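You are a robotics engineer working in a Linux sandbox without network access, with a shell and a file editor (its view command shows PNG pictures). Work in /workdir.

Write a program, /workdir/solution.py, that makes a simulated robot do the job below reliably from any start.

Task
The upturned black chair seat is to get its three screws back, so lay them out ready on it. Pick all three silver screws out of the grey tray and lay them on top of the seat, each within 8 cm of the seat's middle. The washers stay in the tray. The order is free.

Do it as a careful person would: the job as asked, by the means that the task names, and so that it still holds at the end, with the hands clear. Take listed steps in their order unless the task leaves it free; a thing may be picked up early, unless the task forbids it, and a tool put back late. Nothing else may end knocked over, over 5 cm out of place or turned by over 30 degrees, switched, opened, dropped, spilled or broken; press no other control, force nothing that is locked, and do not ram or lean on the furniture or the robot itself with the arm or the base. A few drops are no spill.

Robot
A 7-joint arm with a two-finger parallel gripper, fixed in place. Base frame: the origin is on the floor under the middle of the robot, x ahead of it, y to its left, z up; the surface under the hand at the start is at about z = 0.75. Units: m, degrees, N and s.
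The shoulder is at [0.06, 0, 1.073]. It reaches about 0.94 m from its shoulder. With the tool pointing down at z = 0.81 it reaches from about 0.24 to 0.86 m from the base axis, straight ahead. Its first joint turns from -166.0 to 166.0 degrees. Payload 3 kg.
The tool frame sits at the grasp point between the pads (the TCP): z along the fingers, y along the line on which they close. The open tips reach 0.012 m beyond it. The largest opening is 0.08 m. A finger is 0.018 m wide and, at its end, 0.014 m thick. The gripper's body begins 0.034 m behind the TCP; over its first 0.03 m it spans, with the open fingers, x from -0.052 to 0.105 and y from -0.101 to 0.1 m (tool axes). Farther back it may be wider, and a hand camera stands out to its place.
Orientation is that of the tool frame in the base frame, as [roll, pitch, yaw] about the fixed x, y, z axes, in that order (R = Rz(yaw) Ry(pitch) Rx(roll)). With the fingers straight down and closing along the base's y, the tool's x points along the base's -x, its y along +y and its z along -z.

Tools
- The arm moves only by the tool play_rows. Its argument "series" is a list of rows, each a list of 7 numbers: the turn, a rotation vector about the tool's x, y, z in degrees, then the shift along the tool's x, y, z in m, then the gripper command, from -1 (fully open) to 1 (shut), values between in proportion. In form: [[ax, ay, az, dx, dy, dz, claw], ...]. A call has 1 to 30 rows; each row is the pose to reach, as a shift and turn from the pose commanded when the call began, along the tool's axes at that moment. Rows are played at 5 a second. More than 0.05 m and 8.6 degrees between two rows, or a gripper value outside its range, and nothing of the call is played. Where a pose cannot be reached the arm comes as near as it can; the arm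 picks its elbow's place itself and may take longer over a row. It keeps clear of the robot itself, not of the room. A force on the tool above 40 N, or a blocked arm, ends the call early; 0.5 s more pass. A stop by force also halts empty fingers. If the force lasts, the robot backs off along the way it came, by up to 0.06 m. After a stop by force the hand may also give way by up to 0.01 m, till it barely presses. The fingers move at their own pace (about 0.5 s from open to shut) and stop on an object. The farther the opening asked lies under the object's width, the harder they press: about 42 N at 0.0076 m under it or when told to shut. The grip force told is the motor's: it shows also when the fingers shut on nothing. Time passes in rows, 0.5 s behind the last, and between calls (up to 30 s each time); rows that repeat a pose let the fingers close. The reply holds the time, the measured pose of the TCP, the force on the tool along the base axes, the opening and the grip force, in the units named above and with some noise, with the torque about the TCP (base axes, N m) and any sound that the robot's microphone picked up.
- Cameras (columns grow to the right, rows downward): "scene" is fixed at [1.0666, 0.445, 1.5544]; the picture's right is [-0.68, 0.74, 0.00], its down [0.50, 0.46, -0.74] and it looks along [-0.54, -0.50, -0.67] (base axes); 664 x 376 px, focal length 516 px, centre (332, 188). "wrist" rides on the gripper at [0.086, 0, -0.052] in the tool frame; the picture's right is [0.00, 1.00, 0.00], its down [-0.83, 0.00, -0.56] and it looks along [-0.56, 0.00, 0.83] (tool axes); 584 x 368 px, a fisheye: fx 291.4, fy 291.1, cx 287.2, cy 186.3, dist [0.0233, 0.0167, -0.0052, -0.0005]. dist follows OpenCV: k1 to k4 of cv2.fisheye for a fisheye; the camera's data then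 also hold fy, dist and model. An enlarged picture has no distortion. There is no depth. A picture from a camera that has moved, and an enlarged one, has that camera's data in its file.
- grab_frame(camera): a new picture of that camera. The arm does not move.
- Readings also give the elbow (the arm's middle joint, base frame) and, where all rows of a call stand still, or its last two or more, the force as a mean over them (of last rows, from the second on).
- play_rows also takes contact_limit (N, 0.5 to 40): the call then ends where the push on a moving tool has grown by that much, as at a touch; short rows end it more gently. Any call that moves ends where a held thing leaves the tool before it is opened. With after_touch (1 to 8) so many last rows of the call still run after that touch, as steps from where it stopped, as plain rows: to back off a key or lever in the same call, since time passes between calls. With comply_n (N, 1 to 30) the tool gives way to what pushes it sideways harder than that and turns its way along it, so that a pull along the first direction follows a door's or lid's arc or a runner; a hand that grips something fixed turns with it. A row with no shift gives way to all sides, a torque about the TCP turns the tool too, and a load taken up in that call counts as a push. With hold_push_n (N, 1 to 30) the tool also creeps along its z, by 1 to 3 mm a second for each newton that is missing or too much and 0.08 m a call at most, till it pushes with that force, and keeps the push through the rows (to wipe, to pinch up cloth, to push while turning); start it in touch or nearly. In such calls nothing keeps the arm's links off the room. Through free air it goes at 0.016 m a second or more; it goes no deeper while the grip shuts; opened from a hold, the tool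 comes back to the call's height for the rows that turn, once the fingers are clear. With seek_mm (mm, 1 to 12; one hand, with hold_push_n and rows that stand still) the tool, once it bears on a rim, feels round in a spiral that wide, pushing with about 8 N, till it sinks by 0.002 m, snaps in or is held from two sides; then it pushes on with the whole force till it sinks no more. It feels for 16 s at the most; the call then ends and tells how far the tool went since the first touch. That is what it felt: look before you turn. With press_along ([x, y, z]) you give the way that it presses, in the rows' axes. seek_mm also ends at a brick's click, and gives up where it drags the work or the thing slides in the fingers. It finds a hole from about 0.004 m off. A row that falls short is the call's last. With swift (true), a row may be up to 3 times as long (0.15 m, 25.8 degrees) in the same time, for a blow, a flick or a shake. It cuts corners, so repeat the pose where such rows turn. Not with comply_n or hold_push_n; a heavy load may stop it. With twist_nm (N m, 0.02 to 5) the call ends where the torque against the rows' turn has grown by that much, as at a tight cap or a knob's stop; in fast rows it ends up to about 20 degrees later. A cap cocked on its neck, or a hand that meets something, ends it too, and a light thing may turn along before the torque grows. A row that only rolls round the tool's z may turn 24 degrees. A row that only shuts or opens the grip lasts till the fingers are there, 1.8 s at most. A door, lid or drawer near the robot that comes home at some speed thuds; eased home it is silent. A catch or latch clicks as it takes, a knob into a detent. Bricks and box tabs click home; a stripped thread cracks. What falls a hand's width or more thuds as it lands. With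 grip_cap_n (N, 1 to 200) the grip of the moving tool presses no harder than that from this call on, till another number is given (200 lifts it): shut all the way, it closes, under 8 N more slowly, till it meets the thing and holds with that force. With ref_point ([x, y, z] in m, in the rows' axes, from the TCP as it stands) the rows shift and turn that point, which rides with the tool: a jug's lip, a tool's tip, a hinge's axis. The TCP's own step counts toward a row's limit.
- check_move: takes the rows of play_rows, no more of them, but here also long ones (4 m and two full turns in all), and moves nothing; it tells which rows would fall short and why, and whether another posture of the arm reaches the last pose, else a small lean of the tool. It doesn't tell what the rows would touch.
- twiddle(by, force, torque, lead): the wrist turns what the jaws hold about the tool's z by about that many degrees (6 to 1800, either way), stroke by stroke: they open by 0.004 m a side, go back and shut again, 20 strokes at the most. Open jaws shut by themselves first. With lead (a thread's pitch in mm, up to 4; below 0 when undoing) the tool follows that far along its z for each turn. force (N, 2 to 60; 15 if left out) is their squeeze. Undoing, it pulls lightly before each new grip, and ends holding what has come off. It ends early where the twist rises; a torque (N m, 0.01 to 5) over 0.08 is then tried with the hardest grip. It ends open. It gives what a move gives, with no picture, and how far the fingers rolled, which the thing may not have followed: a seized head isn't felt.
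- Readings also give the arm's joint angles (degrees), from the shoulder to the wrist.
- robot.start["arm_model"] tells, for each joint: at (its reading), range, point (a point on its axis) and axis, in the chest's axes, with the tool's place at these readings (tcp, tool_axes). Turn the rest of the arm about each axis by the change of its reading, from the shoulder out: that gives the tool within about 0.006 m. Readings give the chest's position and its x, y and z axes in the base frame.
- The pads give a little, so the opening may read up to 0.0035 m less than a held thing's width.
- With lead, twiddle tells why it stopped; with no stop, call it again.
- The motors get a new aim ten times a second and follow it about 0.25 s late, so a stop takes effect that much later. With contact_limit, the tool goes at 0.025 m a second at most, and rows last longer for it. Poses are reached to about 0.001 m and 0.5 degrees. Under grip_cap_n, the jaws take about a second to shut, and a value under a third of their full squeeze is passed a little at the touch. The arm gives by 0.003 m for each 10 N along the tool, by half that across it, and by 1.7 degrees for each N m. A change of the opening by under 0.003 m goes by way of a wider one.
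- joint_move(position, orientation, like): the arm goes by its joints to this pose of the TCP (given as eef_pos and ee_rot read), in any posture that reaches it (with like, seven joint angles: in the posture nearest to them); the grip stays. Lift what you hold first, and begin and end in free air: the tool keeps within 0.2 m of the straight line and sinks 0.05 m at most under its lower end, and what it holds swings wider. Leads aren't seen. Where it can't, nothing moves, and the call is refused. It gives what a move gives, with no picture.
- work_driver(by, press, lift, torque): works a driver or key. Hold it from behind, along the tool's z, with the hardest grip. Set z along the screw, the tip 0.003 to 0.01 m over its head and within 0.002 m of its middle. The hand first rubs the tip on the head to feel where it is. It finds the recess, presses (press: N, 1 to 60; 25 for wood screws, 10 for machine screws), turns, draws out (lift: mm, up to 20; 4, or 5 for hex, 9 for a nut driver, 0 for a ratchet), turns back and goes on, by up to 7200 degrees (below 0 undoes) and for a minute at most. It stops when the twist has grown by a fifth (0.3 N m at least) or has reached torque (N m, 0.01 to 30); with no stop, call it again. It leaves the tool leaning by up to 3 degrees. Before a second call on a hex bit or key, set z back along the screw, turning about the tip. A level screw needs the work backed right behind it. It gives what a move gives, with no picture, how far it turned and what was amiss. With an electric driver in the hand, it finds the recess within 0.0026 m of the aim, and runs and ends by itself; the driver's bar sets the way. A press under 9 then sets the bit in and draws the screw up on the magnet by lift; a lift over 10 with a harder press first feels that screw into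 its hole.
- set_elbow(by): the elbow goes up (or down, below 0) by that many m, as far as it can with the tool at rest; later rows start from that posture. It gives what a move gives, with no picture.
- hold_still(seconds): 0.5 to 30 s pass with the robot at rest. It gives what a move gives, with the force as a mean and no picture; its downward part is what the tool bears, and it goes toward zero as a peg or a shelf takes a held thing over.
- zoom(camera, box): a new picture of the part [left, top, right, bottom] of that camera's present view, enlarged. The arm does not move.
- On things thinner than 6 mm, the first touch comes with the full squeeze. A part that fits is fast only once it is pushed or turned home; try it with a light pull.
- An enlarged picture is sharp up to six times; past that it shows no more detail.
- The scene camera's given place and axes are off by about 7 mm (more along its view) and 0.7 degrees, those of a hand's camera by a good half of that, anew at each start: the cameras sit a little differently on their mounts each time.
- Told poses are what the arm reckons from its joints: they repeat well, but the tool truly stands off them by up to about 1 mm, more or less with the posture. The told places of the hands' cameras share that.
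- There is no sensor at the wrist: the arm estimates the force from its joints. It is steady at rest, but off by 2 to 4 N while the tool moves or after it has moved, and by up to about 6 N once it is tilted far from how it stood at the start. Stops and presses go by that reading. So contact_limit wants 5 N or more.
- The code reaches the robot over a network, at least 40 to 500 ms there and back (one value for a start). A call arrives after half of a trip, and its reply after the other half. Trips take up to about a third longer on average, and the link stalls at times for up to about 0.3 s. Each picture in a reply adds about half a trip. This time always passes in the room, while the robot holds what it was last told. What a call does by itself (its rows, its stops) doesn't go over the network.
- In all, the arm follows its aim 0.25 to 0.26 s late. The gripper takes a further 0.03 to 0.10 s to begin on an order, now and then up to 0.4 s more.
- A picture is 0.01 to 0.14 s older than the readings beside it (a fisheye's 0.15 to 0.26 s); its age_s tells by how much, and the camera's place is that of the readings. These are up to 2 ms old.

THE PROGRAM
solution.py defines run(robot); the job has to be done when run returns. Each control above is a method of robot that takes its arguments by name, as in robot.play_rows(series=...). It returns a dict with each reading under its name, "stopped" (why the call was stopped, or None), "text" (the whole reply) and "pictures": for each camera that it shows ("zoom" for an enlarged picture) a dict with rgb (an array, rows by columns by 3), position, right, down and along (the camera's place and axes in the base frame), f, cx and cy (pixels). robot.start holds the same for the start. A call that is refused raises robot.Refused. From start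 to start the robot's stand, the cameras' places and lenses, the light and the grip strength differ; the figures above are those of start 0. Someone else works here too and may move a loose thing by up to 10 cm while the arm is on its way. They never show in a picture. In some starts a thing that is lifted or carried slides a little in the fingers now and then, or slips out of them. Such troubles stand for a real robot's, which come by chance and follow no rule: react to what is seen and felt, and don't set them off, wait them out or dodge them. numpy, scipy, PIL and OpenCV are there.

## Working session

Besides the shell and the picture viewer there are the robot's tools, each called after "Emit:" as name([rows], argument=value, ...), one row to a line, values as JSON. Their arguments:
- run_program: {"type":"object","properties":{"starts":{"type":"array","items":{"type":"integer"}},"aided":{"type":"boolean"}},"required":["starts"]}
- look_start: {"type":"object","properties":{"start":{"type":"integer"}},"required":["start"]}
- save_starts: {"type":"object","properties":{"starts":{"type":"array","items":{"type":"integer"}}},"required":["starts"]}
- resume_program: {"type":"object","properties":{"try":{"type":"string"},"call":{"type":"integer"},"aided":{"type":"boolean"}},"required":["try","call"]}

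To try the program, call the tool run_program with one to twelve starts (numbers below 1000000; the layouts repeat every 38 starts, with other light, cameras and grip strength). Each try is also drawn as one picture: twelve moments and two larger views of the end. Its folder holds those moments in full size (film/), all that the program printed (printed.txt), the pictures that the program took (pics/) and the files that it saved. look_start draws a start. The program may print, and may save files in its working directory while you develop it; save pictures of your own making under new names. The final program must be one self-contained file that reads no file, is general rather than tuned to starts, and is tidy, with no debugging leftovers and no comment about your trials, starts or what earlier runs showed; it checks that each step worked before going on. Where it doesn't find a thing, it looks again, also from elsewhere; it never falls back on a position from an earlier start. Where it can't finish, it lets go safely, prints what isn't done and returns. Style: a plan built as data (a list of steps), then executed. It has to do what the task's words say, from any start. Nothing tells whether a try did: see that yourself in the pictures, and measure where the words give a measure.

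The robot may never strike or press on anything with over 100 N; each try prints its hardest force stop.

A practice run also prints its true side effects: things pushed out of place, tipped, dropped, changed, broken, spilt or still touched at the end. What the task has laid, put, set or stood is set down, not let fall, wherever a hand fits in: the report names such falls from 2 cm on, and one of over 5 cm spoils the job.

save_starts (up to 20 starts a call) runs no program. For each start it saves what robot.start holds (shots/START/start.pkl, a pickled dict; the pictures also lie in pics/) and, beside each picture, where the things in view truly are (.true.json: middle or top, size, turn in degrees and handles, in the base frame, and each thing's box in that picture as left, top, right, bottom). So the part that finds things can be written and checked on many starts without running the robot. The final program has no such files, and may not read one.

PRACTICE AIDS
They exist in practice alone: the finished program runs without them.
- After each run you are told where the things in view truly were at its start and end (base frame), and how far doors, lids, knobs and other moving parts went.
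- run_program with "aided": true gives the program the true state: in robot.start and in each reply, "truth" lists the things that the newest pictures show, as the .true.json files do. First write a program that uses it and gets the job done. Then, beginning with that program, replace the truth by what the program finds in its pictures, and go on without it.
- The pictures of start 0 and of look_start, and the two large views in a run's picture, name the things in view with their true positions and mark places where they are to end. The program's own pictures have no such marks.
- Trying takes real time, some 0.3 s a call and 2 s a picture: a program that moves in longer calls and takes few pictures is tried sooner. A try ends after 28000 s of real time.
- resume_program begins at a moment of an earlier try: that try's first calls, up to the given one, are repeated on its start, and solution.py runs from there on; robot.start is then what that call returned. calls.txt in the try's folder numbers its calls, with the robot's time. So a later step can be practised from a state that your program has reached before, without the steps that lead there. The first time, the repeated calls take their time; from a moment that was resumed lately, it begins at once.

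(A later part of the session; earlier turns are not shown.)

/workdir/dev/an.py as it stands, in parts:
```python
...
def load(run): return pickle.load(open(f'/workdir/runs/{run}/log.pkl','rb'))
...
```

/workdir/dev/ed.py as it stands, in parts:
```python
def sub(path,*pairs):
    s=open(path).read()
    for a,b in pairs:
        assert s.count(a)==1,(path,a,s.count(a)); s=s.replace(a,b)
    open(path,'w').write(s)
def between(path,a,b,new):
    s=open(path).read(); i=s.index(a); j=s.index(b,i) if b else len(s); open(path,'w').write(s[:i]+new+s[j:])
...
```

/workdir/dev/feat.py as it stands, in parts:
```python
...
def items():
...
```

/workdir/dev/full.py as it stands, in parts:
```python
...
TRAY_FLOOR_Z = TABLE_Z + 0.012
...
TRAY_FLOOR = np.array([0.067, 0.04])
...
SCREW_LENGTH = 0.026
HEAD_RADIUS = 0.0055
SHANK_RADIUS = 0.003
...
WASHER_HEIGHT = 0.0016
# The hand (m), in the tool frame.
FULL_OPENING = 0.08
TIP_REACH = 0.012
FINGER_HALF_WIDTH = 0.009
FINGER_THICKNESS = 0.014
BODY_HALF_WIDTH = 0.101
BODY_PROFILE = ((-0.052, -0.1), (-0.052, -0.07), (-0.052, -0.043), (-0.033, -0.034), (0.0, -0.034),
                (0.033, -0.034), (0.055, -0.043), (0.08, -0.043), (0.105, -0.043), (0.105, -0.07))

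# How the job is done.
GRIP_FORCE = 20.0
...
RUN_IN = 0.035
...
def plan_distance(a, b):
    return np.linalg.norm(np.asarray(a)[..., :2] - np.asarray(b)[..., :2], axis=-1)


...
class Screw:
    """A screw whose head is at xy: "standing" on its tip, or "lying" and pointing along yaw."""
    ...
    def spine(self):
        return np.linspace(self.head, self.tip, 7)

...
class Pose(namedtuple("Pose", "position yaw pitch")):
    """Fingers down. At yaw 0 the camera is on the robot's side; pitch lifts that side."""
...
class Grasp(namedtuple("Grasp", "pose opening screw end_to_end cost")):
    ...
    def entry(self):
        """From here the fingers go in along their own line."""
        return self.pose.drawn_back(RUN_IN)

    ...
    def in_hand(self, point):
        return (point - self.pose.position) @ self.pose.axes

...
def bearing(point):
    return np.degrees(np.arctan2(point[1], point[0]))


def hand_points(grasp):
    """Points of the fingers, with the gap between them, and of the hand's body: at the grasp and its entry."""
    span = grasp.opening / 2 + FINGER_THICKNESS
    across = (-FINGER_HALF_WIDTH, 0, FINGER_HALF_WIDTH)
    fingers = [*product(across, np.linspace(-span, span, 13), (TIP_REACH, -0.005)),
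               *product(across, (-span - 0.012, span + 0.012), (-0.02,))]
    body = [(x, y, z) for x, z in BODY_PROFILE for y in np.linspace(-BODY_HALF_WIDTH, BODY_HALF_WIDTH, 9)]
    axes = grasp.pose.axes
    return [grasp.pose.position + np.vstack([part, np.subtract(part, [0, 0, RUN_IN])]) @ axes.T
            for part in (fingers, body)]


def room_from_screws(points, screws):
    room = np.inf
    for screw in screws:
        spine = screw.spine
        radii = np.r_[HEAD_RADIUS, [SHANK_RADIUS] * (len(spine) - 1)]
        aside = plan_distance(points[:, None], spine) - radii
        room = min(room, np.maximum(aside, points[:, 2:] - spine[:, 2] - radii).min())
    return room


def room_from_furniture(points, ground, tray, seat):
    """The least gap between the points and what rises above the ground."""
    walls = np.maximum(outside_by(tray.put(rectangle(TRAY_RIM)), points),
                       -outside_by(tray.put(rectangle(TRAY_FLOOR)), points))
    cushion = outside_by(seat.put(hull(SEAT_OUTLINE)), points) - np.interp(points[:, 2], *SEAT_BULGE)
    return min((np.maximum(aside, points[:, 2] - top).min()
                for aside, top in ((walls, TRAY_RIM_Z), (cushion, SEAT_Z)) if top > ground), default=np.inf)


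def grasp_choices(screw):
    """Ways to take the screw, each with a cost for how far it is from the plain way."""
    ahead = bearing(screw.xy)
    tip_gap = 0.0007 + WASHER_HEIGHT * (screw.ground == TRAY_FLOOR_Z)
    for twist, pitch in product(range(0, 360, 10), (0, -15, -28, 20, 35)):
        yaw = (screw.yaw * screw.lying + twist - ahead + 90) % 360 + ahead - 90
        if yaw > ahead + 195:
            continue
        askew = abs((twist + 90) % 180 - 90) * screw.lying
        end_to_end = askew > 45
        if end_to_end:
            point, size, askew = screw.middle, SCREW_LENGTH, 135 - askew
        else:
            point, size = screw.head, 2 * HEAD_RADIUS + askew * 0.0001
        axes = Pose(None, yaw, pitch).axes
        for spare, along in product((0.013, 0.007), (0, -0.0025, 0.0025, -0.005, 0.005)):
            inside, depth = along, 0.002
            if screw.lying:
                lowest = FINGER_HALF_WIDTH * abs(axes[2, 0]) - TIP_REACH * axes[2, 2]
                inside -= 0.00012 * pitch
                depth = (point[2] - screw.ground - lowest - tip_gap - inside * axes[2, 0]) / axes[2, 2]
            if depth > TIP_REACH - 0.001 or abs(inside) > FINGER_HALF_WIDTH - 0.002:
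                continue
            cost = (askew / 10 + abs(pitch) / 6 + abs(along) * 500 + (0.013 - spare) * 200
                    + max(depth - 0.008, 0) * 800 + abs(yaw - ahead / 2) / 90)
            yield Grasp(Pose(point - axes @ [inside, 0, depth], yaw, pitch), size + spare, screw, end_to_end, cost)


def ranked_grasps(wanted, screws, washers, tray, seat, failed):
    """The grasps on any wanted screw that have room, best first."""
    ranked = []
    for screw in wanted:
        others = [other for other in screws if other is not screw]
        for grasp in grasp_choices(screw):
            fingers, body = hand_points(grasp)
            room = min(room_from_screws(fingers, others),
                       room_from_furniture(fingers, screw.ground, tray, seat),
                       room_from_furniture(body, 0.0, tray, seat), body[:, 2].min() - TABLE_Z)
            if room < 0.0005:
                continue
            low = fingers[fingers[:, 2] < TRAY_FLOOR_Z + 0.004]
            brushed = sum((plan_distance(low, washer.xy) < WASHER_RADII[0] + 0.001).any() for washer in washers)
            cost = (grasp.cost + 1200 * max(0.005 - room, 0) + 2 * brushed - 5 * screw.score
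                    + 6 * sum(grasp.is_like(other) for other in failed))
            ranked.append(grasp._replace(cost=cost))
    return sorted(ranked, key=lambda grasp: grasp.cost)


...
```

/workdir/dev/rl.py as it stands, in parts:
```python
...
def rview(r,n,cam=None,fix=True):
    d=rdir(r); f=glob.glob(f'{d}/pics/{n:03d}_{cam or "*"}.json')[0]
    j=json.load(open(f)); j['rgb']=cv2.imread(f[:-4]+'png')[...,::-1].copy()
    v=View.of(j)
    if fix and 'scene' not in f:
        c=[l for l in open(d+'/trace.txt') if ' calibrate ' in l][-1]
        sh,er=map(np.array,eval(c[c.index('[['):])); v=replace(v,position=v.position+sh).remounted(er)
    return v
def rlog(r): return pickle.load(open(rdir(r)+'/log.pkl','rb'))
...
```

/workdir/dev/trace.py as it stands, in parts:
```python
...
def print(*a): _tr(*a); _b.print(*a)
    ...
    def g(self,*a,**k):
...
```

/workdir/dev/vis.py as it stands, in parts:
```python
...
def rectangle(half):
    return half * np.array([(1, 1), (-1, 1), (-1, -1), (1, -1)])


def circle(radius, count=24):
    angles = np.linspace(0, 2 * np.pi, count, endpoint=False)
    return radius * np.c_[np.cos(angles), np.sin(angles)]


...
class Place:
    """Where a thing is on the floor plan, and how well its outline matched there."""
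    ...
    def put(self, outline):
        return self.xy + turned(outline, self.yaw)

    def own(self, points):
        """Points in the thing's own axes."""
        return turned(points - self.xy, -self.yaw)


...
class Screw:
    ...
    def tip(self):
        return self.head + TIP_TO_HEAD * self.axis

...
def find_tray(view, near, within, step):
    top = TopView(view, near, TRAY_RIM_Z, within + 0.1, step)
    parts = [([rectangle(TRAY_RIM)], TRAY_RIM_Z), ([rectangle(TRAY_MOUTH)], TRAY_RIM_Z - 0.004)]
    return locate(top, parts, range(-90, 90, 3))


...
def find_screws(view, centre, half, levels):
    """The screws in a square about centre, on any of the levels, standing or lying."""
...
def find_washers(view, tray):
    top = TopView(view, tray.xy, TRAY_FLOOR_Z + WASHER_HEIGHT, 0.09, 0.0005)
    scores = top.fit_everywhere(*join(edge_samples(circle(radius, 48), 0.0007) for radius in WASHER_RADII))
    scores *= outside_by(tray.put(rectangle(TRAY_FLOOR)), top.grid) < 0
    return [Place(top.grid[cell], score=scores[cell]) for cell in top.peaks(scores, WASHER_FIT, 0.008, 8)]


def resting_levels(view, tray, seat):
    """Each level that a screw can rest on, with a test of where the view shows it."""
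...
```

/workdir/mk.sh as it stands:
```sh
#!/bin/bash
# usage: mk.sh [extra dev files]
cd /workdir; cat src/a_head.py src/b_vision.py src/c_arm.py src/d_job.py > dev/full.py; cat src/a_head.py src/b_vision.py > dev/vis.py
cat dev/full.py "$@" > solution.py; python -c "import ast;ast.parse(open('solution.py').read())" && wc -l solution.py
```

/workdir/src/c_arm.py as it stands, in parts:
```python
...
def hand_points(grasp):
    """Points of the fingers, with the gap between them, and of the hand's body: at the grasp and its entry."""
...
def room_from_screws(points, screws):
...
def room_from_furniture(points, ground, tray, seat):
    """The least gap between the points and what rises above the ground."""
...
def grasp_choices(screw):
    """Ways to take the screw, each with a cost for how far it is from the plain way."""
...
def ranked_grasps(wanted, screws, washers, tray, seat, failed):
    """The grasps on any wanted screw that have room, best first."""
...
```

```bash
cd /workdir && ls runs/015_start117 runs/015_start117/pics | head -60; cat runs/015_start117/printed.txt | head -30; head -c 3500 runs/015_start117/trace.txt; cat dev/rl.py; cat dev/move.py; cat dev/drop.py; cat dev/trace.py; cat dev/harness.py
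```

```text
runs/015_start117:
calls.txt
film
film.png
log.pkl
pics
printed.txt
solution.py
trace.txt

runs/015_start117/pics:
000_scene.json
000_scene.png
000_wrist.json
000_wrist.png
001_scene.json
001_scene.png
013_wrist.json
013_wrist.png
016_wrist.json
016_wrist.png
018_wrist.json
018_wrist.png
021_wrist.json
021_wrist.png
022_scene.json
022_scene.png
025_zoom.json
025_zoom.png
030_zoom.json
030_zoom.png
042_scene.json
042_scene.png
050_wrist.json
050_wrist.png
051_scene.json
051_scene.png
054_zoom.json
054_zoom.png
058_zoom.json
058_zoom.png
062_zoom.json
062_zoom.png
066_zoom.json
066_zoom.png
070_zoom.json
070_zoom.png
074_zoom.json
074_zoom.png
078_zoom.json
078_zoom.png
082_zoom.json
082_zoom.png
085_zoom.json
085_zoom.png
089_zoom.json
089_zoom.png
093_zoom.json
093_zoom.png
096_zoom.json
Setback in 'find a screw': no screw to be seen that the fingers can get at
Setback in 'find a screw': no screw to be seen that the fingers can get at
Setback in 'find a screw': no screw to be seen that the fingers can get at
Setback in 'find a screw': no screw to be seen that the fingers can get at
Setback in 'find a screw': no screw to be seen that the fingers can get at
Setback in 'find a screw': no screw to be seen that the fingers can get at
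Setback in 'find a screw': no screw to be seen that the fingers can get at
Setback in 'find a screw': no screw to be seen that the fingers can get at
Setback in 'find a screw': no screw to be seen that the fingers can get at
Setback in 'find a screw': no screw to be seen that the fingers can get at
Setback in 'find a screw': no screw to be seen that the fingers can get at
Setback in 'find a screw': no screw to be seen that the fingers can get at
Setback in 'find a screw': no screw to be seen that the fingers can get at
Setback in 'find a screw': no screw to be seen that the fingers can get at
Setback in 'find a screw': no screw to be seen that the fingers can get at
Not done: 1 of 3 screws are laid; gave up at 'find a screw'.
INJ before 1 check the wrist camera
[1 survey 2s tcp [0.44  0.323 1.055] w 0.0801] tray=[0.542 0.29 ] -0 0.64 seat=[ 0.849 -0.003] -0 0.75 shift=[0. 0.]
INJECTED MOVE tray [-0.02   0.068]
[7 calibrate 0s tcp [0.581 0.29  0.94 ] w 0.0801] [[0.00082, 0.00106, 0.0], [0.00132, 0.00046, -0.0031, -0.00163, -0.00284, -0.00207]]
[10 overview 1s tcp [0.577 0.073 1.151] w 0.0801] tray=[0.502 0.367] -22 0.64 seat=[ 0.829 -0.015] -0 0.70 shift=[-0.02  -0.012]
[14 find_screw 6s tcp [0.542 0.369 0.89 ] w 0.0801] standing [0.5152 0.3602 0.775 ] yaw 6 s 0.74 grasp yaw 20 p 0 open 0.024 e2e False cost -3.7
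[16 approach 0s tcp [0.515 0.36  0.845] w 0.0442] 
[19 grip 0s tcp [0.515 0.36  0.787] w 0.0101] 
[21 lift 0s tcp [0.516 0.36  0.875] w 0.0101] 
[25 carry 1s tcp [ 0.83  -0.054  0.876] w 0.0099] tray=[0.504 0.369] -22 0.81 seat=[ 0.829 -0.015] -0 0.70 shift=[-0.02  -0.012]
[29 lay 0s tcp [ 0.819 -0.054  0.89 ] w 0.0190] 
[32 overview 1s tcp [0.553 0.086 1.151] w 0.0801] tray=[0.502 0.368] -22 0.63 seat=[ 0.829 -0.016] 0 0.70 shift=[-0.019 -0.013]
[35 inspect 1s tcp [ 0.829 -0.015  0.955] w 0.0801] [('ly', [0.823, -0.053], 0.78)]
[101 find_screw 57s tcp [ 0.803 -0.171  0.954] w 0.0801] 
Setback in 'find a screw': no screw to be seen that the fingers can get at
[104 overview 1s tcp [0.554 0.088 1.15 ] w 0.0801] tray=[0.502 0.368] -22 0.64 seat=[ 0.829 -0.015] 0 0.69 shift=[-0.02  -0.012]
[170 find_screw 50s tcp [ 0.803 -0.169  0.955] w 0.0801] 
Setback in 'find a screw': no screw to be seen that the fingers can get at
[173 overview 1s tcp [0.552 0.086 1.151] w 0.0801] tray=[0.502 0.368] -22 0.63 seat=[ 0.83  -0.015] 0 0.70 shift=[-0.019 -0.013]
[239 find_screw 53s tcp [ 0.804 -0.169  0.955] w 0.0801] 
Setback in 'find a screw': no screw to be seen that the fingers can get at
[242 overview 1s tcp [0.553 0.087 1.149] w 0.0801] tray=[0.502 0.368] -22 0.63 seat=[ 0.83  -0.016] -0 0.70 shift=[-0.019 -0.013]
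[308 find_screw 53s tcp [ 0.804 -0.17   0.955] w 0.0801] 
Setback in 'find a screw': no screw to be seen that the fingers can get at
[311 overview 1s tcp [0.552 0.086 1.149] w 0.0801] tray=[0.502 0.368] -22 0.63 seat=[ 0.83  -0.015] 0 0.70 shift=[-0.019 -0.012]
[377 find_screw 57s tcp [ 0.804 -0.169  0.955] w 0.0801] 
Setback in 'find a screw': no screw to be seen that the fingers can get at
[380 overview 1s tcp [0.554 0.086 1.15 ] w 0.0801] tray=[0.502 0.368] -22 0.64 seat=[ 0.83  -0.015] 0 0.69 shift=[-0.019 -0.012]
[446 find_screw 58s tcp [ 0.804 -0.169  0.955] w 0.0801] 
Setback in 'find a screw': no screw to be seen that the fingers can get at
[449 overview 1s tcp [0.552 0.087 1.149] w 0.0801] tray=[0.502 0.368] -22 0.64 seat=[ 0.829 -0.015] 0 0.69 shift=[-0.019 -0.012]
[515 find_screw 57s tcp [ 0.803 -0.169  0.955] w 0.0801] 
Setback in 'find a screw': no screw to be seen that the fingers can get at
[518 overview 1s tcp [0.552 0.085 1.151] w 0.0801] tray=[0.502 0.368] -22 0.62 seat=[ 0.83  -0.015] 0 0.70 shift=[-0.019 -0.011]
[584 find_screw 53s tcp [ 0.803 -0.169  0.955] w 0.0801] 
Setback in 'find a screw': no screw to be seen that the fingers can get at
[587 overview 1s tcp [0.554 0.086 1.15 ] w 0.0801] tray=[0.502 0.368] -22 0.63 seat=[ 0.83  -0.015] 0 0.70 shift=[-0.019 -0.013]
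[653 find_screw 55s tcp [ 0.804 -0.169  0.955] w 0.0801] 
Setback in 'find a screw': no screw to be seen that the fingers can get at
[656 overview 1s tcp [0.552 0.086 1.15 ] w 0.0801] tray=[0.502 0.368] -22 0.63 seat=[ 0.83  -0.015] 0 0.70 shift=[-0.019 -0.012]
[722 findimport json,pickle,glob,numpy as np,cv2
from full import *
import full
def rdir(r): return glob.glob(f'/workdir/runs/{r}')[0]
def rview(r,n,cam=None,fix=True):
    d=rdir(r); f=glob.glob(f'{d}/pics/{n:03d}_{cam or "*"}.json')[0]
    j=json.load(open(f)); j['rgb']=cv2.imread(f[:-4]+'png')[...,::-1].copy()
    v=View.of(j)
    if fix and 'scene' not in f:
        c=[l for l in open(d+'/trace.txt') if ' calibrate ' in l][-1]
        sh,er=map(np.array,eval(c[c.index('[['):])); v=replace(v,position=v.position+sh).remounted(er)
    return v
def rlog(r): return pickle.load(open(rdir(r)+'/log.pkl','rb'))
def sheet(ims,n=4):
    ims=list(ims)
    while len(ims)%n: ims.append(ims[0]*0)
    cv2.imwrite('/workdir/v/m.png',np.vstack([np.hstack(ims[i:i+n]) for i in range(0,len(ims),n)])[...,::-1])
def crop(v,q,txt,half=0.028):
    big=TopView(v,q.middle,q.head[2],half,0.0003)
    im=(big.image**1.4*255).astype(np.uint8).copy()
    for pts,n in screw_outline(big,q):
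        for p in pts[::2]: cv2.circle(im,tuple(np.rint((p-big.origin)/big.step).astype(int).tolist()),0,(255,0,255),-1)
    cv2.putText(im,txt,(2,12),0,0.4,(255,255,0)); return im


_S={}
_bp2=build_plan
def _shove(job,what,rng):
    raw=job.arm.robot._r; a=Arm(raw); a.pose=job.arm.pose; a.axes=job.arm.axes; a.opening=job.arm.opening
    back,op=job.arm.pose,job.arm.opening
    a.rise(); a.opening=0.0
    if what=='tray':
        d=turned([rng.uniform(0.05,0.1),0],rng.uniform(70,230)); side=rng.choice([-1,1])
        p=Pose(at_height(job.tray.put(np.array([rng.uniform(-0.02,0.02),0.052*side])),0.79),job.tray.yaw,0)
        a.opening=0.04; a.travel(p); a.opening=0.0; a.follow([p],rest=5,grip_cap_n=20)
        q=Pose(p.position+[*d,0],p.yaw+rng.uniform(-25,25),0); a.follow([q],stride=rng.choice([0.004,0.03])); a.set_opening(0.04)
    else:
        if what=='seat': p=Pose(at_height(job.seat.xy+[-0.29,rng.uniform(-0.08,0.08)],0.81),0,0); d=[rng.uniform(0.08,0.125),0]
        else: p=Pose(at_height(job.seat.xy+[-0.1,0.285],0.815),0,0); d=[0,-0.1]
        a.travel(p); a.follow([Pose(p.position+[*d,0],0,0)],stride=0.004); a.follow([Pose(a.pose.position-0.1*np.array([*d,0]),0,0)])
    a.rise(); a.opening=op; a.travel(back.at(max(back.position[2],0.89))); a.follow([back]); job.arm.pose=a.pose; job.arm.axes=a.axes
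    _tr('INJECTED MOVE',what,np.round(d,3))
def build_plan(job):
    plan=_bp2(job)
    if 'rng' not in _S:
        rng=_S['rng']=np.random.default_rng(_zlib.crc32(job.arm.robot.start['pictures']['wrist']['rgb'].tobytes()))
        what=rng.choice(['tray','tray','seat','seatside'])
        names=['approach the screw','find a screw','check the wrist camera','measure the seat and the tray'] if what=='tray' else ['find a screw','inspect the screws on the seat','approach the screw']
        at=rng.choice([i for i,s in enumerate(plan) if s.name in names]); _tr('INJ before',at,plan[at].name)
        plan.insert(at,Step('shove',lambda j:_shove(j,what,rng)))
    return plan


_S={}
_bp2=build_plan
def build_plan(job):
    _S['job']=job; return _bp2(job)
def _hook(spy,name,k):
    if 'rng' not in _S:
        _S['rng']=np.random.default_rng(_zlib.crc32(spy.start['pictures']['wrist']['rgb'].tobytes())); _S['left']=2; _S['at']=None
    job=_S.get('job'); rng=_S['rng']
    if name!='play_rows' or job is None: return
    if not job.arm.holding: _S['at']=None; return
    if _S['at'] is None: _S['at']=int(rng.integers(3,32)) if _S['left'] and rng.random()<0.7 else 999
    n=len(k['series'])
    if _S['at']>=n or 'contact_limit' in k: _S['at']-=n*('contact_limit' not in k); return
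    rows=k['series'][:_S['at']+1]; rows=rows+[rows[-1][:6]+[0.3]]*2
    r=spy._r.play_rows(series=rows); r=spy._r.play_rows(series=[[0]*6+[1]]*4); _S['left']-=1; _S['at']=None
    _tr('INJECTED DROP at',np.round(r['eef_pos'],3))
    return {**r,'stopped':'the held thing left'}


# ---- practice tracing
import time as _t, builtins as _b
def _tr(*a):
    with open('trace.txt','a') as f: _b.print(*a,file=f)
def print(*a): _tr(*a); _b.print(*a)
def _wrap(name):
    f=getattr(Job,name)
    def g(self,*a,**k):
        t=_t.process_time()
        try: return f(self,*a,**k)
        finally:
            p=self.arm.pose; extra=''
            if name in('survey','overview','carry'): extra=' '.join(f'{n}={np.round(q.xy,3)} {q.yaw:.0f} {q.score:.2f}' for n,q in (('tray',self.tray),('seat',self.seat)) if q)+f' shift={np.round(self.eyes.scene_shift[:2],3)}'
            if name=='find_screw' and self.grasp: g_=self.grasp; extra=f'{g_.screw.posture} {np.round(g_.screw.middle,4)} yaw {g_.screw.yaw:.0f} s {g_.screw.score:.2f} grasp yaw {g_.pose.yaw:.0f} p {g_.pose.pitch} open {g_.opening:.3f} e2e {g_.end_to_end} cost {g_.cost:.1f}'
            if name=='calibrate': extra=str([self.eyes.wrist_shift.round(5).tolist(),self.eyes.wrist_error.round(5).tolist()])
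            if name=='inspect': extra=str([(s.posture[:2],np.round(s.middle[:2],3).tolist(),round(float(s.score),2)) for s in self.on_seat])
            _tr(f'[{len(self.arm.robot.log)-1} {name} {_t.process_time()-t:.0f}s tcp {np.round(p.position,3)} w {self.arm.width:.4f}]',extra)
    g.__name__=name
    return g
_W={getattr(Job,n):_wrap(n) for n in ('survey','calibrate','overview','find_screw','approach','grip','lift','carry','lay','inspect','check_washers','withdraw')}
_bp=build_plan
def build_plan(job): return [Step(s.name,_W[s.action]) for s in _bp(job)]


# ---- practice harness (never part of the final program)
import pickle as _pickle, zlib as _zlib, time as _time
class _Spy:
    def __init__(s, robot):
        s._r=robot; s.start=robot.start; s.Refused=robot.Refused; s.log=[('start',{},robot.start)]; s.hook=None
    def __getattr__(s,name):
        f=getattr(s._r,name)
        def call(**k):
            r=s.hook(s,name,k) if s.hook else None
            if r is None: r=f(**k)
            s.log.append((name,k,{a:b for a,b in r.items() if a!='pictures'})); return r
        return call
_run=run
def run(robot):
    spy=_Spy(robot); spy.hook=globals().get('_hook'); t=_time.time()
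    try: globals().get('_main',_run)(spy)
    finally: _pickle.dump(spy.log,open('log.pkl','wb'))
```

```bash
cd /workdir/dev && python - <<'E'
import cv2,numpy as np
ims=[cv2.resize(cv2.imread(f'/workdir/runs/015_start117/pics/{n}_zoom.png'),(520,520)) for n in ('025','058')]
cv2.imwrite('/workdir/v/m.png',np.hstack(ims))
E
```

```text
(no output)
```

View /workdir/v/m.png

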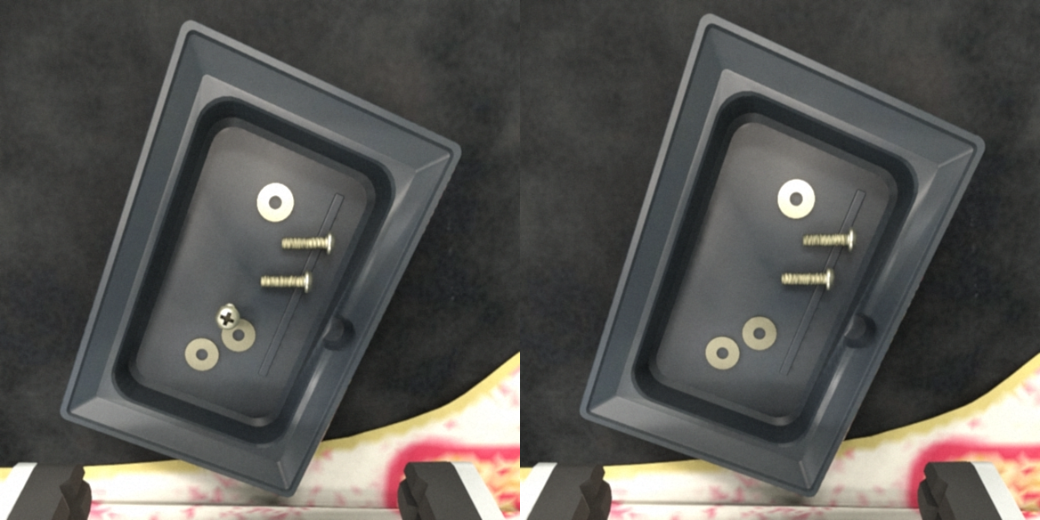

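```bash
cd /workdir/dev && cat > t117.py <<'E'
from rl import *
import time
v=rview('015_start117',58,'zoom')
tray=find_tray(v,np.array([0.504,0.369]),0.02,0.001); seat=Place(np.array([0.829,-0.016]),0.0)
print(tray)
sc=find_screws(v,tray.xy,0.09,resting_levels(v,tray,seat))
for s in sc: print(s, tray.own(s.xy), tray.own(s.tip[:2]))
w=find_washers(v,tray); print(w)
t=time.time(); g=ranked_grasps(sc,sc,w,tray,seat,[]); print(len(g),time.time()-t)
for q in g[:10]: print(q.pose,q.opening,q.end_to_end,q.cost)
pickle.dump((sc,w,tray,seat),open('c117.pkl','wb'))
for s in sc:
    others=[o for o in sc if o is not s]; R=[]
    for grasp in grasp_choices(s):
        f,b=hand_points(grasp)
        R.append((min(room_from_screws(f,others),room_from_furniture(f,s.ground,tray,seat)),room_from_screws(f,others),room_from_furniture(f,s.ground,tray,seat),room_from_furniture(b,0,tray,seat),grasp.pose.yaw,grasp.pose.pitch,grasp.opening,grasp.end_to_end))
    R.sort(key=lambda r:-min(r[0],r[3]))
    for r in R[:6]: print(np.round(r,4))
E
python t117.py
```

```text
Place(xy=array([0.50377973, 0.36868355]), yaw=np.float64(-22.152368601359324), score=np.float64(0.8091191268451864))
Screw(xy=array([0.5006573 , 0.39963802]), yaw=np.float64(270.9715097577859), posture='lying', ground=0.762, score=np.float64(0.8403065462977519)) [-0.01456398  0.02749217] [-0.00558493  0.00646536]
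Screw(xy=array([0.48166798, 0.4097066 ]), yaw=np.float64(270.34267845878), posture='lying', ground=0.762, score=np.float64(0.7669626202841178)) [-0.03594816  0.02965721] [-0.02720041  0.00853312]
[Place(xy=array([0.46277973, 0.38368355]), yaw=0.0, score=np.float32(0.98588175)), Place(xy=array([0.53927973, 0.34568355]), yaw=0.0, score=np.float32(0.97604406)), Place(xy=array([0.52877973, 0.36518355]), yaw=0.0, score=np.float32(0.96905804))]
0 0.46030688285827637
[-1.40000e-03 -1.30000e-03 -1.40000e-03  2.03000e-02  9.09715e+01
  0.00000e+00  2.40000e-02  0.00000e+00]
[-1.50000e-03 -1.50000e-03  5.60000e-03  2.03000e-02  6.09715e+01
  0.00000e+00  2.10000e-02  0.00000e+00]
[-1.60000e-03 -1.60000e-03  3.00000e-04  9.30000e-03  6.09715e+01
  2.00000e+01  2.70000e-02  0.00000e+00]
[-1.70000e-03 -1.70000e-03  4.30000e-03  2.03000e-02  4.09715e+01
  0.00000e+00  3.30000e-02  1.00000e+00]
[-1.700000e-03 -1.700000e-03  4.300000e-03  2.030000e-02  2.209715e+02
  0.000000e+00  3.300000e-02  1.000000e+00]
[-1.700000e-03 -1.700000e-03  2.400000e-03  9.000000e-03  2.209715e+02
 -1.500000e+01  3.300000e-02  1.000000e+00]
[-1.20000e-03 -1.20000e-03 -1.10000e-03  2.03000e-02  8.03427e+01
  0.00000e+00  1.90000e-02  0.00000e+00]
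[-1.200000e-03 -1.200000e-03  0.000000e+00  9.000000e-03  2.203427e+02
 -1.500000e+01  3.300000e-02  1.000000e+00]
[-1.30000e-03 -1.10000e-03 -1.30000e-03  2.03000e-02  4.03427e+01
  0.00000e+00  3.90000e-02  1.00000e+00]
[-1.300000e-03 -1.100000e-03 -1.300000e-03  2.030000e-02  2.203427e+02
  0.000000e+00  3.900000e-02  1.000000e+00]
[-1.60000e-03 -1.60000e-03  1.30000e-03  2.03000e-02  4.03427e+01
  0.00000e+00  3.30000e-02  1.00000e+00]
[-1.600000e-03 -1.600000e-03  1.300000e-03  2.030000e-02  2.203427e+02
  0.000000e+00  3.300000e-02  1.000000e+00]
```

```bash
cd /workdir/dev && cat ed.py && cat > mc.py <<'E'
import sys,numpy as np,pickle
from multiprocessing import Pool
from full import *
tray=Place(np.array([0.54,0.29]),0.0); seat=Place(np.array([0.84,0.0]),0.0)
def config(rng,n):
    out=[]
    while len(out)<n:
        s=Screw(tray.xy+rng.uniform(-1,1,2)*TRAY_FLOOR,rng.uniform(0,360),'lying',TRAY_FLOOR_Z)
        if (abs(s.xy-tray.xy)>TRAY_FLOOR-0.005).any() or (abs(s.tip[:2]-tray.xy)>TRAY_FLOOR-0.002).any(): continue
        if any(plan_distance(s.spine[:,None],o.spine).min()<0.008 for o in out): continue
        out.append(s)
    return out
def one(a):
    seed,n=a; sc=config(np.random.default_rng(seed),n)
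    while sc:
        g=ranked_grasps(sc,sc,[],tray,seat,[])
        if not g: return len(sc)
        sc=[s for s in sc if s is not g[0].screw]
    return 0
if __name__=='__main__':
    with Pool(4) as p:
        for n in (1,2,3):
            r=p.map(one,[(i,n) for i in range(200)]); print(n,np.bincount(r,minlength=4), [i for i,x in enumerate(r) if x][:12])
E
nproc; time OMP_NUM_THREADS=1 python mc.py
```

```text
def sub(path,*pairs):
    s=open(path).read()
    for a,b in pairs:
        assert s.count(a)==1,(path,a,s.count(a)); s=s.replace(a,b)
    open(path,'w').write(s)
def between(path,a,b,new):
    s=open(path).read(); i=s.index(a); j=s.index(b,i) if b else len(s); open(path,'w').write(s[:i]+new+s[j:])
A,B,C,D=('/workdir/src/'+n for n in ('a_head.py','b_vision.py','c_arm.py','d_job.py'))
2
1 [143  57   0   0] [1, 3, 4, 5, 7, 9, 11, 13, 14, 15, 17, 19]
2 [97 81 22  0] [1, 3, 4, 5, 7, 9, 10, 11, 13, 14, 15, 17]
3 [64 80 46 10] [1, 3, 4, 5, 6, 7, 9, 10, 11, 13, 14, 15]
real	4m22.081s
user	8m38.486s
sys	0m0.071s
```

```bash
cd /workdir/dev && cat > mc2.py <<'E'
from mc import *
import time
im=np.full((400,620,3),255,np.uint8)
def px(p): q=(np.asarray(p)[...,:2]-tray.xy)*4000; return np.int32(np.stack([310+q[...,0],200-q[...,1]],-1))
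cv2.polylines(im,[px(tray.put(rectangle(TRAY_FLOOR)))],True,(0,0,0))
t=time.time();bad=0
for i in range(120):
    sc=config(np.random.default_rng(i),1); g=ranked_grasps(sc,sc,[],tray,seat,[]); s=sc[0]
    if not g:
        g2=ranked_grasps(sc,sc,[],tray,Place(np.array([2.,0])),[]); bad+=1
    c=(200,200,200) if g else (255,0,0) if g2 else (0,0,255)
    cv2.line(im,tuple(px(s.xy).tolist()),tuple(px(s.tip).tolist()),c,2); cv2.circle(im,tuple(px(s.xy).tolist()),6,c,-1)
print(bad,time.time()-t)
cv2.imwrite('/workdir/v/m.png',im)
E
python mc2.py; cat ../tab.txt | head -12
```

```text
32 39.95280885696411
== 0 [0.4581, 0.0027, 1.0631] [180.0, 0.0, 180.0] [-0.0002, 0.0002, 1.0729] [1.07 0.44 1.55] (376, 664, 3) (368, 584, 3) 291.4
    chair seat (0.778, -0.068, 0.79) [0.473, 0.519, 0.08] -90.0 0 [0.75, 0.83]
    chair seat centre (0.793, -0.083, 0.83) [0.2, 0.26] -90.0 None None
    screw (0.425, 0.255, 0.775) [0.011, 0.011, 0.026] -90.0 0 [0.762, 0.788]
    screw (0.445, 0.255, 0.775) [0.011, 0.011, 0.026] -90.0 0 [0.762, 0.788]
    screw (0.465, 0.245, 0.775) [0.011, 0.011, 0.026] -90.0 0 [0.762, 0.788]
    screw tray (0.45, 0.25, 0.77) [0.124, 0.18, 0.04] -90.0 0 [0.75, 0.79]
    washer (0.493, 0.239, 0.763) [0.018, 0.018, 0.002] -50.0 0 [0.762, 0.763]
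    washer (0.408, 0.246, 0.763) [0.018, 0.018, 0.002] -30.0 0 [0.762, 0.763]
    washer (0.476, 0.253, 0.763) [0.018, 0.018, 0.002] -70.0 0 [0.762, 0.763]
== 1 [0.5076, -0.0437, 1.0674] [-180.0, 0.0, -180.0] [0.0001, 0.0, 1.0729] [0.96 0.49 1.63] (376, 664, 3) (368, 584, 3) 291.4
    chair seat (0.778, -0.018, 0.79) [0.473, 0.519, 0.08] -90.0 0 [0.75, 0.83]
```

View /workdir/v/m.png

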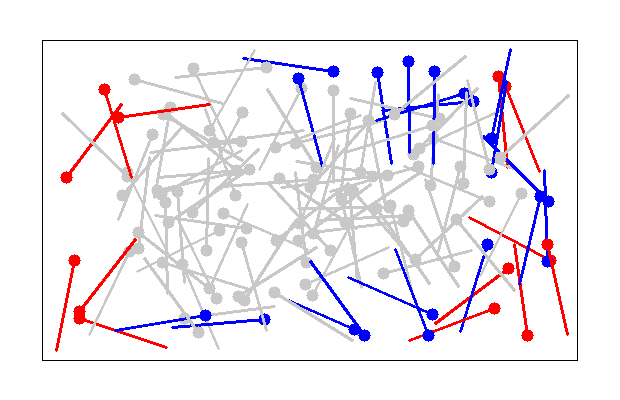

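```bash
cd /workdir/dev && python - <<'E'
import pickle,numpy as np
s=pickle.load(open('/workdir/shots/0/start.pkl','rb'))
m=s['arm_model']
print(m if len(str(m))<2500 else str(m)[:2500])
from rl import *
L=rlog('015_start117')
for i in (14,16,19,21):
    n,k,r=L[i]; print(i,n,{a:b for a,b in r.items() if a in('eef_pos','ee_rot','joint angles','joints','joint_angles','width')})
print(L[16][2].keys())
print(L[15][2]['text'][:600]); print(L[15][1])
E
```

```text
{'at': [-0.03, -25.67, 0.39, 146.11, 0.2, 59.58, 0.17], 'range': [[-164.0, 164.0], [-99.0, 99.0], [-164.0, 164.0], [6.0, 174.0], [-164.0, 164.0], [-33.0, 179.0], [-209.0, 119.0]], 'point': [[0.06, 0.0, 0.0], [0.06, 0.0, 0.0], [-0.0769, 0.0001, 0.2848], [-0.0026, 0.0006, 0.3205], [0.3703, 0.0023, 0.1971], [0.3703, 0.0023, 0.1971], [0.4583, 0.0027, 0.0901]], 'axis': [[0.0, 0.0, 1.0], [0.0005, 1.0, 0.0], [-0.4332, 0.0002, 0.9013], [-0.0056, 1.0, -0.003], [0.8622, 0.0034, -0.5066], [-0.0039, 1.0, 0.0], [-0.0003, 0.0, -1.0]], 'slides': [False, False, False, False, False, False, False], 'tcp': [0.4582, 0.0027, -0.0099], 'tool_axes': [[-1.0, -0.0009, 0.0003], [-0.0009, 1.0, 0.0], [-0.0003, 0.0, -1.0]]}
14 check_move {}
16 zoom {}
19 play_rows {'eef_pos': [0.5152, 0.3601, 0.7874], 'ee_rot': [-179.8, 0.1, -159.8], 'width': 0.0101, 'joint angles': [41.2, 32.6, -2.7, 119.6, 2.7, 27.9, 16.4]}
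21 play_rows {'eef_pos': [0.5158, 0.3604, 0.8747], 'ee_rot': [179.7, 0.0, -160.3], 'width': 0.0101, 'joint angles': [41.0, 21.8, -2.8, 120.8, 2.2, 37.5, 17.0]}
dict_keys(['stopped', 'text', '2.94 times; it has an f, cx and cy of its own', 'truth'])
clock: 52.1
eef_pos: [0.5152, 0.3602, 0.8452]
ee_rot: [-179.9, 0.1, -159.8]
wrist_force: [0.6, -0.8, -0.5]
torque: [0.15, 0.25, -0.11]
width: 0.0442
finger_force: 0.0
joint angles: [41.8, 25.2, -3.3, 120.8, 2.2, 34.0, 16.7]
elbow: [0.2191, 0.136, 1.3242]
joints allow a turn about the tool's z of: [140.0, -260.0]
chest position: [-0.0, 0.0001, 1.0729]
chest axes: [[1.0, 0.0, 0.0], [0.0, 1.0, 0.0], [0.0, 0.0, 1.0]]
{'series': [[1.5961693539921558, -4.9927345447364155, -4.750002807112179, 0.006378619747181756, -0.0021070885637765016, 0.002371162662347083, 0.4], [2.686550356174151, -9.966300907868261, -9.663730522850944, 0.012757239494363474, -0.004214177127552949, 0.00474232532469427, 0.4], [3.352871707104023, -14.901441635385515, -14.690914234267613, 0.01913585924154523, -0.006321265691329449, 0.007113487987041352, 0.4], [3.5885156821319666, -19.77858047903693, -19.813130773700394, 0.025514478988726986, -0.008428354255105951, 0.009484650649388436, 0.4], [3.5885156821319666, -19.77858047903693, -19.813130773700394, 0.017819025763899453, -0.008465255879297319, 0.03062770241432109, 0.4], [3.5885156821319666, -19.77858047903693, -19.813130773700394, 0.010123572539071922, -0.008502157503488686, 0.051770754179253746, 0.4], [3.5885156821319666, -19.77858047903693, -19.813130773700394, 0.010123572539071922, -0.008502157503488686, 0.051770754179253746, 0.4]]}
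```

```bash
cd /workdir && grep -h " approach " runs/010_*/trace.txt runs/015_*/trace.txt | awk '{print $(NF)}' | sort | uniq -c | head -40; cd dev; python - <<'E'
from rl import *
L=rlog('015_start117')
for i in range(13,21):
    n,k,r=L[i]; print(i,n,r.get('clock'),r.get('width'),r.get('finger_force'),len(k.get('series',[])),[round(x[6],2) for x in k.get('series',[])][:1],{a:b for a,b in k.items() if a!='series'})
E
```

```text
      1 0.0236]
      6 0.0238]
      2 0.0239]
      6 0.0240]
      6 0.0241]
      2 0.0242]
      4 0.0243]
      1 0.0244]
      3 0.0245]
      1 0.0246]
      1 0.0252]
      1 0.0254]
      1 0.0258]
      1 0.0262]
      1 0.0274]
      1 0.0316]
      1 0.0325]
      1 0.0348]
      1 0.0350]
      1 0.0351]
      2 0.0352]
      1 0.0353]
      1 0.0355]
      1 0.0359]
      1 0.0361]
      1 0.0395]
      1 0.0399]
      2 0.0400]
      1 0.0411]
      2 0.0440]
      1 0.0441]
      2 0.0442]
      1 0.0479]
      1 screw
13 zoom None None None 0 [] {'camera': 'wrist', 'box': [145, 0, 439, 294]}
14 check_move None None None 6 [-1.0] {}
15 play_rows 52.1 0.0442 0.0 7 [0.4] {}
16 zoom None None None 0 [] {'camera': 'wrist', 'box': [200, 110, 384, 294]}
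17 play_rows 57.8 0.0242 0.0 20 [0.4] {'contact_limit': 6.0}
18 play_rows 58.9 0.0242 0.0 1 [0.4] {'contact_limit': 6.0}
19 play_rows 61.0 0.0101 20.7 6 [1.0] {'grip_cap_n': 20.0}
20 play_rows 63.1 0.0101 20.5 6 [1.0] {}
```

```bash
cd /workdir/dev && cp -r ../src /workdir/dev/src_bak1 && python - <<'E'
from ed import *
between(C,'def room_from_screws','def room_from_furniture','''def room_from_screws(grasp, screws):
    """The least gap between the screws and the fingers, with the space between them."""
    room = np.inf
    for screw in screws:
        x, y, z = grasp.in_hand(screw.spine).T
        span = grasp.opening / 2 + np.interp(z, *FINGER_PROFILE)
        gaps = np.max([abs(x) - FINGER_HALF_WIDTH, abs(y) - span, z - TIP_REACH], axis=0)
        room = min(room, gaps[0] - HEAD_RADIUS, gaps.min() - SHANK_RADIUS)
    return room


''')
between(C,'def hand_points','def room_from_screws','''def hand_points(grasp):
    """Points of the fingers, with the gap between them, and of the hand's body: at the grasp and its entry."""
    levels = np.array([TIP_REACH, *FINGER_PROFILE[0]])
    spans = grasp.opening / 2 + np.interp(levels, *FINGER_PROFILE)
    fingers = [(x, y, z) for z, span in zip(levels, spans)
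               for x, y in product((-FINGER_HALF_WIDTH, FINGER_HALF_WIDTH), np.linspace(-span, span, 9))]
    axes = grasp.pose.axes
    return [grasp.pose.position + np.vstack([part, np.subtract(part, [0, 0, RUN_IN])]) @ axes.T
            for part in (fingers, BODY_POINTS)]


''')
sub(A,('FINGER_THICKNESS = 0.014\nBODY_HALF_WIDTH = 0.101\n','FINGER_PROFILE = ((-0.02, -0.005), (0.026, 0.014))\n'),
 ('(0.105, -0.043), (0.105, -0.07))\n','(0.105, -0.043), (0.105, -0.07))\nBODY_POINTS = np.array([(x, y, z) for x, z in BODY_PROFILE for y in np.linspace(-0.101, 0.101, 9)])\n'))
between(C,'def grasp_choices','def ranked_grasps','''def holds(screw, twist):
    """Where fingers that are turned by twist from the screw can take it: point, size and cost."""
    askew = abs((twist + 90) % 180 - 90) * screw.lying
    if askew > 45:
        return [(screw.middle, SCREW_LENGTH, (135 - askew) / 10)]
    head = (screw.head, 2 * HEAD_RADIUS + askew * 0.0001, askew / 10)
    shank = (screw.tip - 0.006 * screw.axis, 2 * SHANK_RADIUS + askew * 0.0003, 6 + askew / 10)
    return [head, shank] if screw.lying else [head]


def hand_yaws(screw):
    """The yaws that the wrist can take over the screw, each with its twist from the screw."""
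    least = bearing(screw.xy) + WRIST_RANGE[0]
    yaws = {twist: (screw.yaw * screw.lying + twist - least) % 360 + least for twist in range(0, 360, 10)}
    return [(yaw, twist) for twist, yaw in yaws.items() if yaw < bearing(screw.xy) + WRIST_RANGE[1]]


def grasp_choices(screw):
    """Ways to take the screw, each with a cost for how far it is from the plain way."""
    tip_gap = 0.0007 + WASHER_HEIGHT * (screw.ground == TRAY_FLOOR_Z)
    for (yaw, twist), pitch in product(hand_yaws(screw), (0, -15, -28, 20, 35)):
        axes = Pose(None, yaw, pitch).axes
        for (point, size, cost), spare, along in product(
                holds(screw, twist), (0.013, 0.007), (0, -0.0025, 0.0025, -0.005, 0.005)):
            inside, depth = along, 0.002
            if screw.lying:
                lowest = FINGER_HALF_WIDTH * abs(axes[2, 0]) - TIP_REACH * axes[2, 2]
                inside -= 0.00012 * pitch
                depth = (point[2] - screw.ground - lowest - tip_gap - inside * axes[2, 0]) / axes[2, 2]
            if depth > TIP_REACH - 0.001 or abs(inside) > FINGER_HALF_WIDTH - 0.002:
                continue
            cost += (abs(pitch) / 6 + abs(along) * 500 + (0.013 - spare) * 200
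                     + max(depth - 0.008, 0) * 800 + abs(yaw - bearing(screw.xy) / 2) / 90)
            yield Grasp(Pose(point - axes @ [inside, 0, depth], yaw, pitch), size + spare, screw, size==SCREW_LENGTH, cost)


''')
sub(A,('FULL_OPENING = 0.08\n','FULL_OPENING = 0.08\nWRIST_RANGE = (-108, 200)\n'))
sub(C,('room_from_screws(fingers, others)','room_from_screws(grasp, others)'))
E
cd ..; ./mk.sh >/dev/null; cd dev; python mc2.py; python - <<'E'
from full import *
import pickle
sc,w,tray,seat=pickle.load(open('c117.pkl','rb'))
g=ranked_grasps(sc,sc,w,tray,seat,[]); print(len(g))
for q in g[:3]: print(q.pose,q.opening,q.cost)
E
```

```text
19 35.53278589248657
24
Pose(position=array([0.50273335, 0.37807238, 0.7763    ]), yaw=np.float64(-69.02849024221409), pitch=0) 0.025 10.981740204253308
Pose(position=array([0.50273335, 0.37807238, 0.7763    ]), yaw=np.float64(110.97150975778591), pitch=0) 0.025 11.018909291644496
Pose(position=array([0.50351689, 0.37845406, 0.7763    ]), yaw=np.float64(-59.02849024221409), pitch=0) 0.022 11.48703248326973
```

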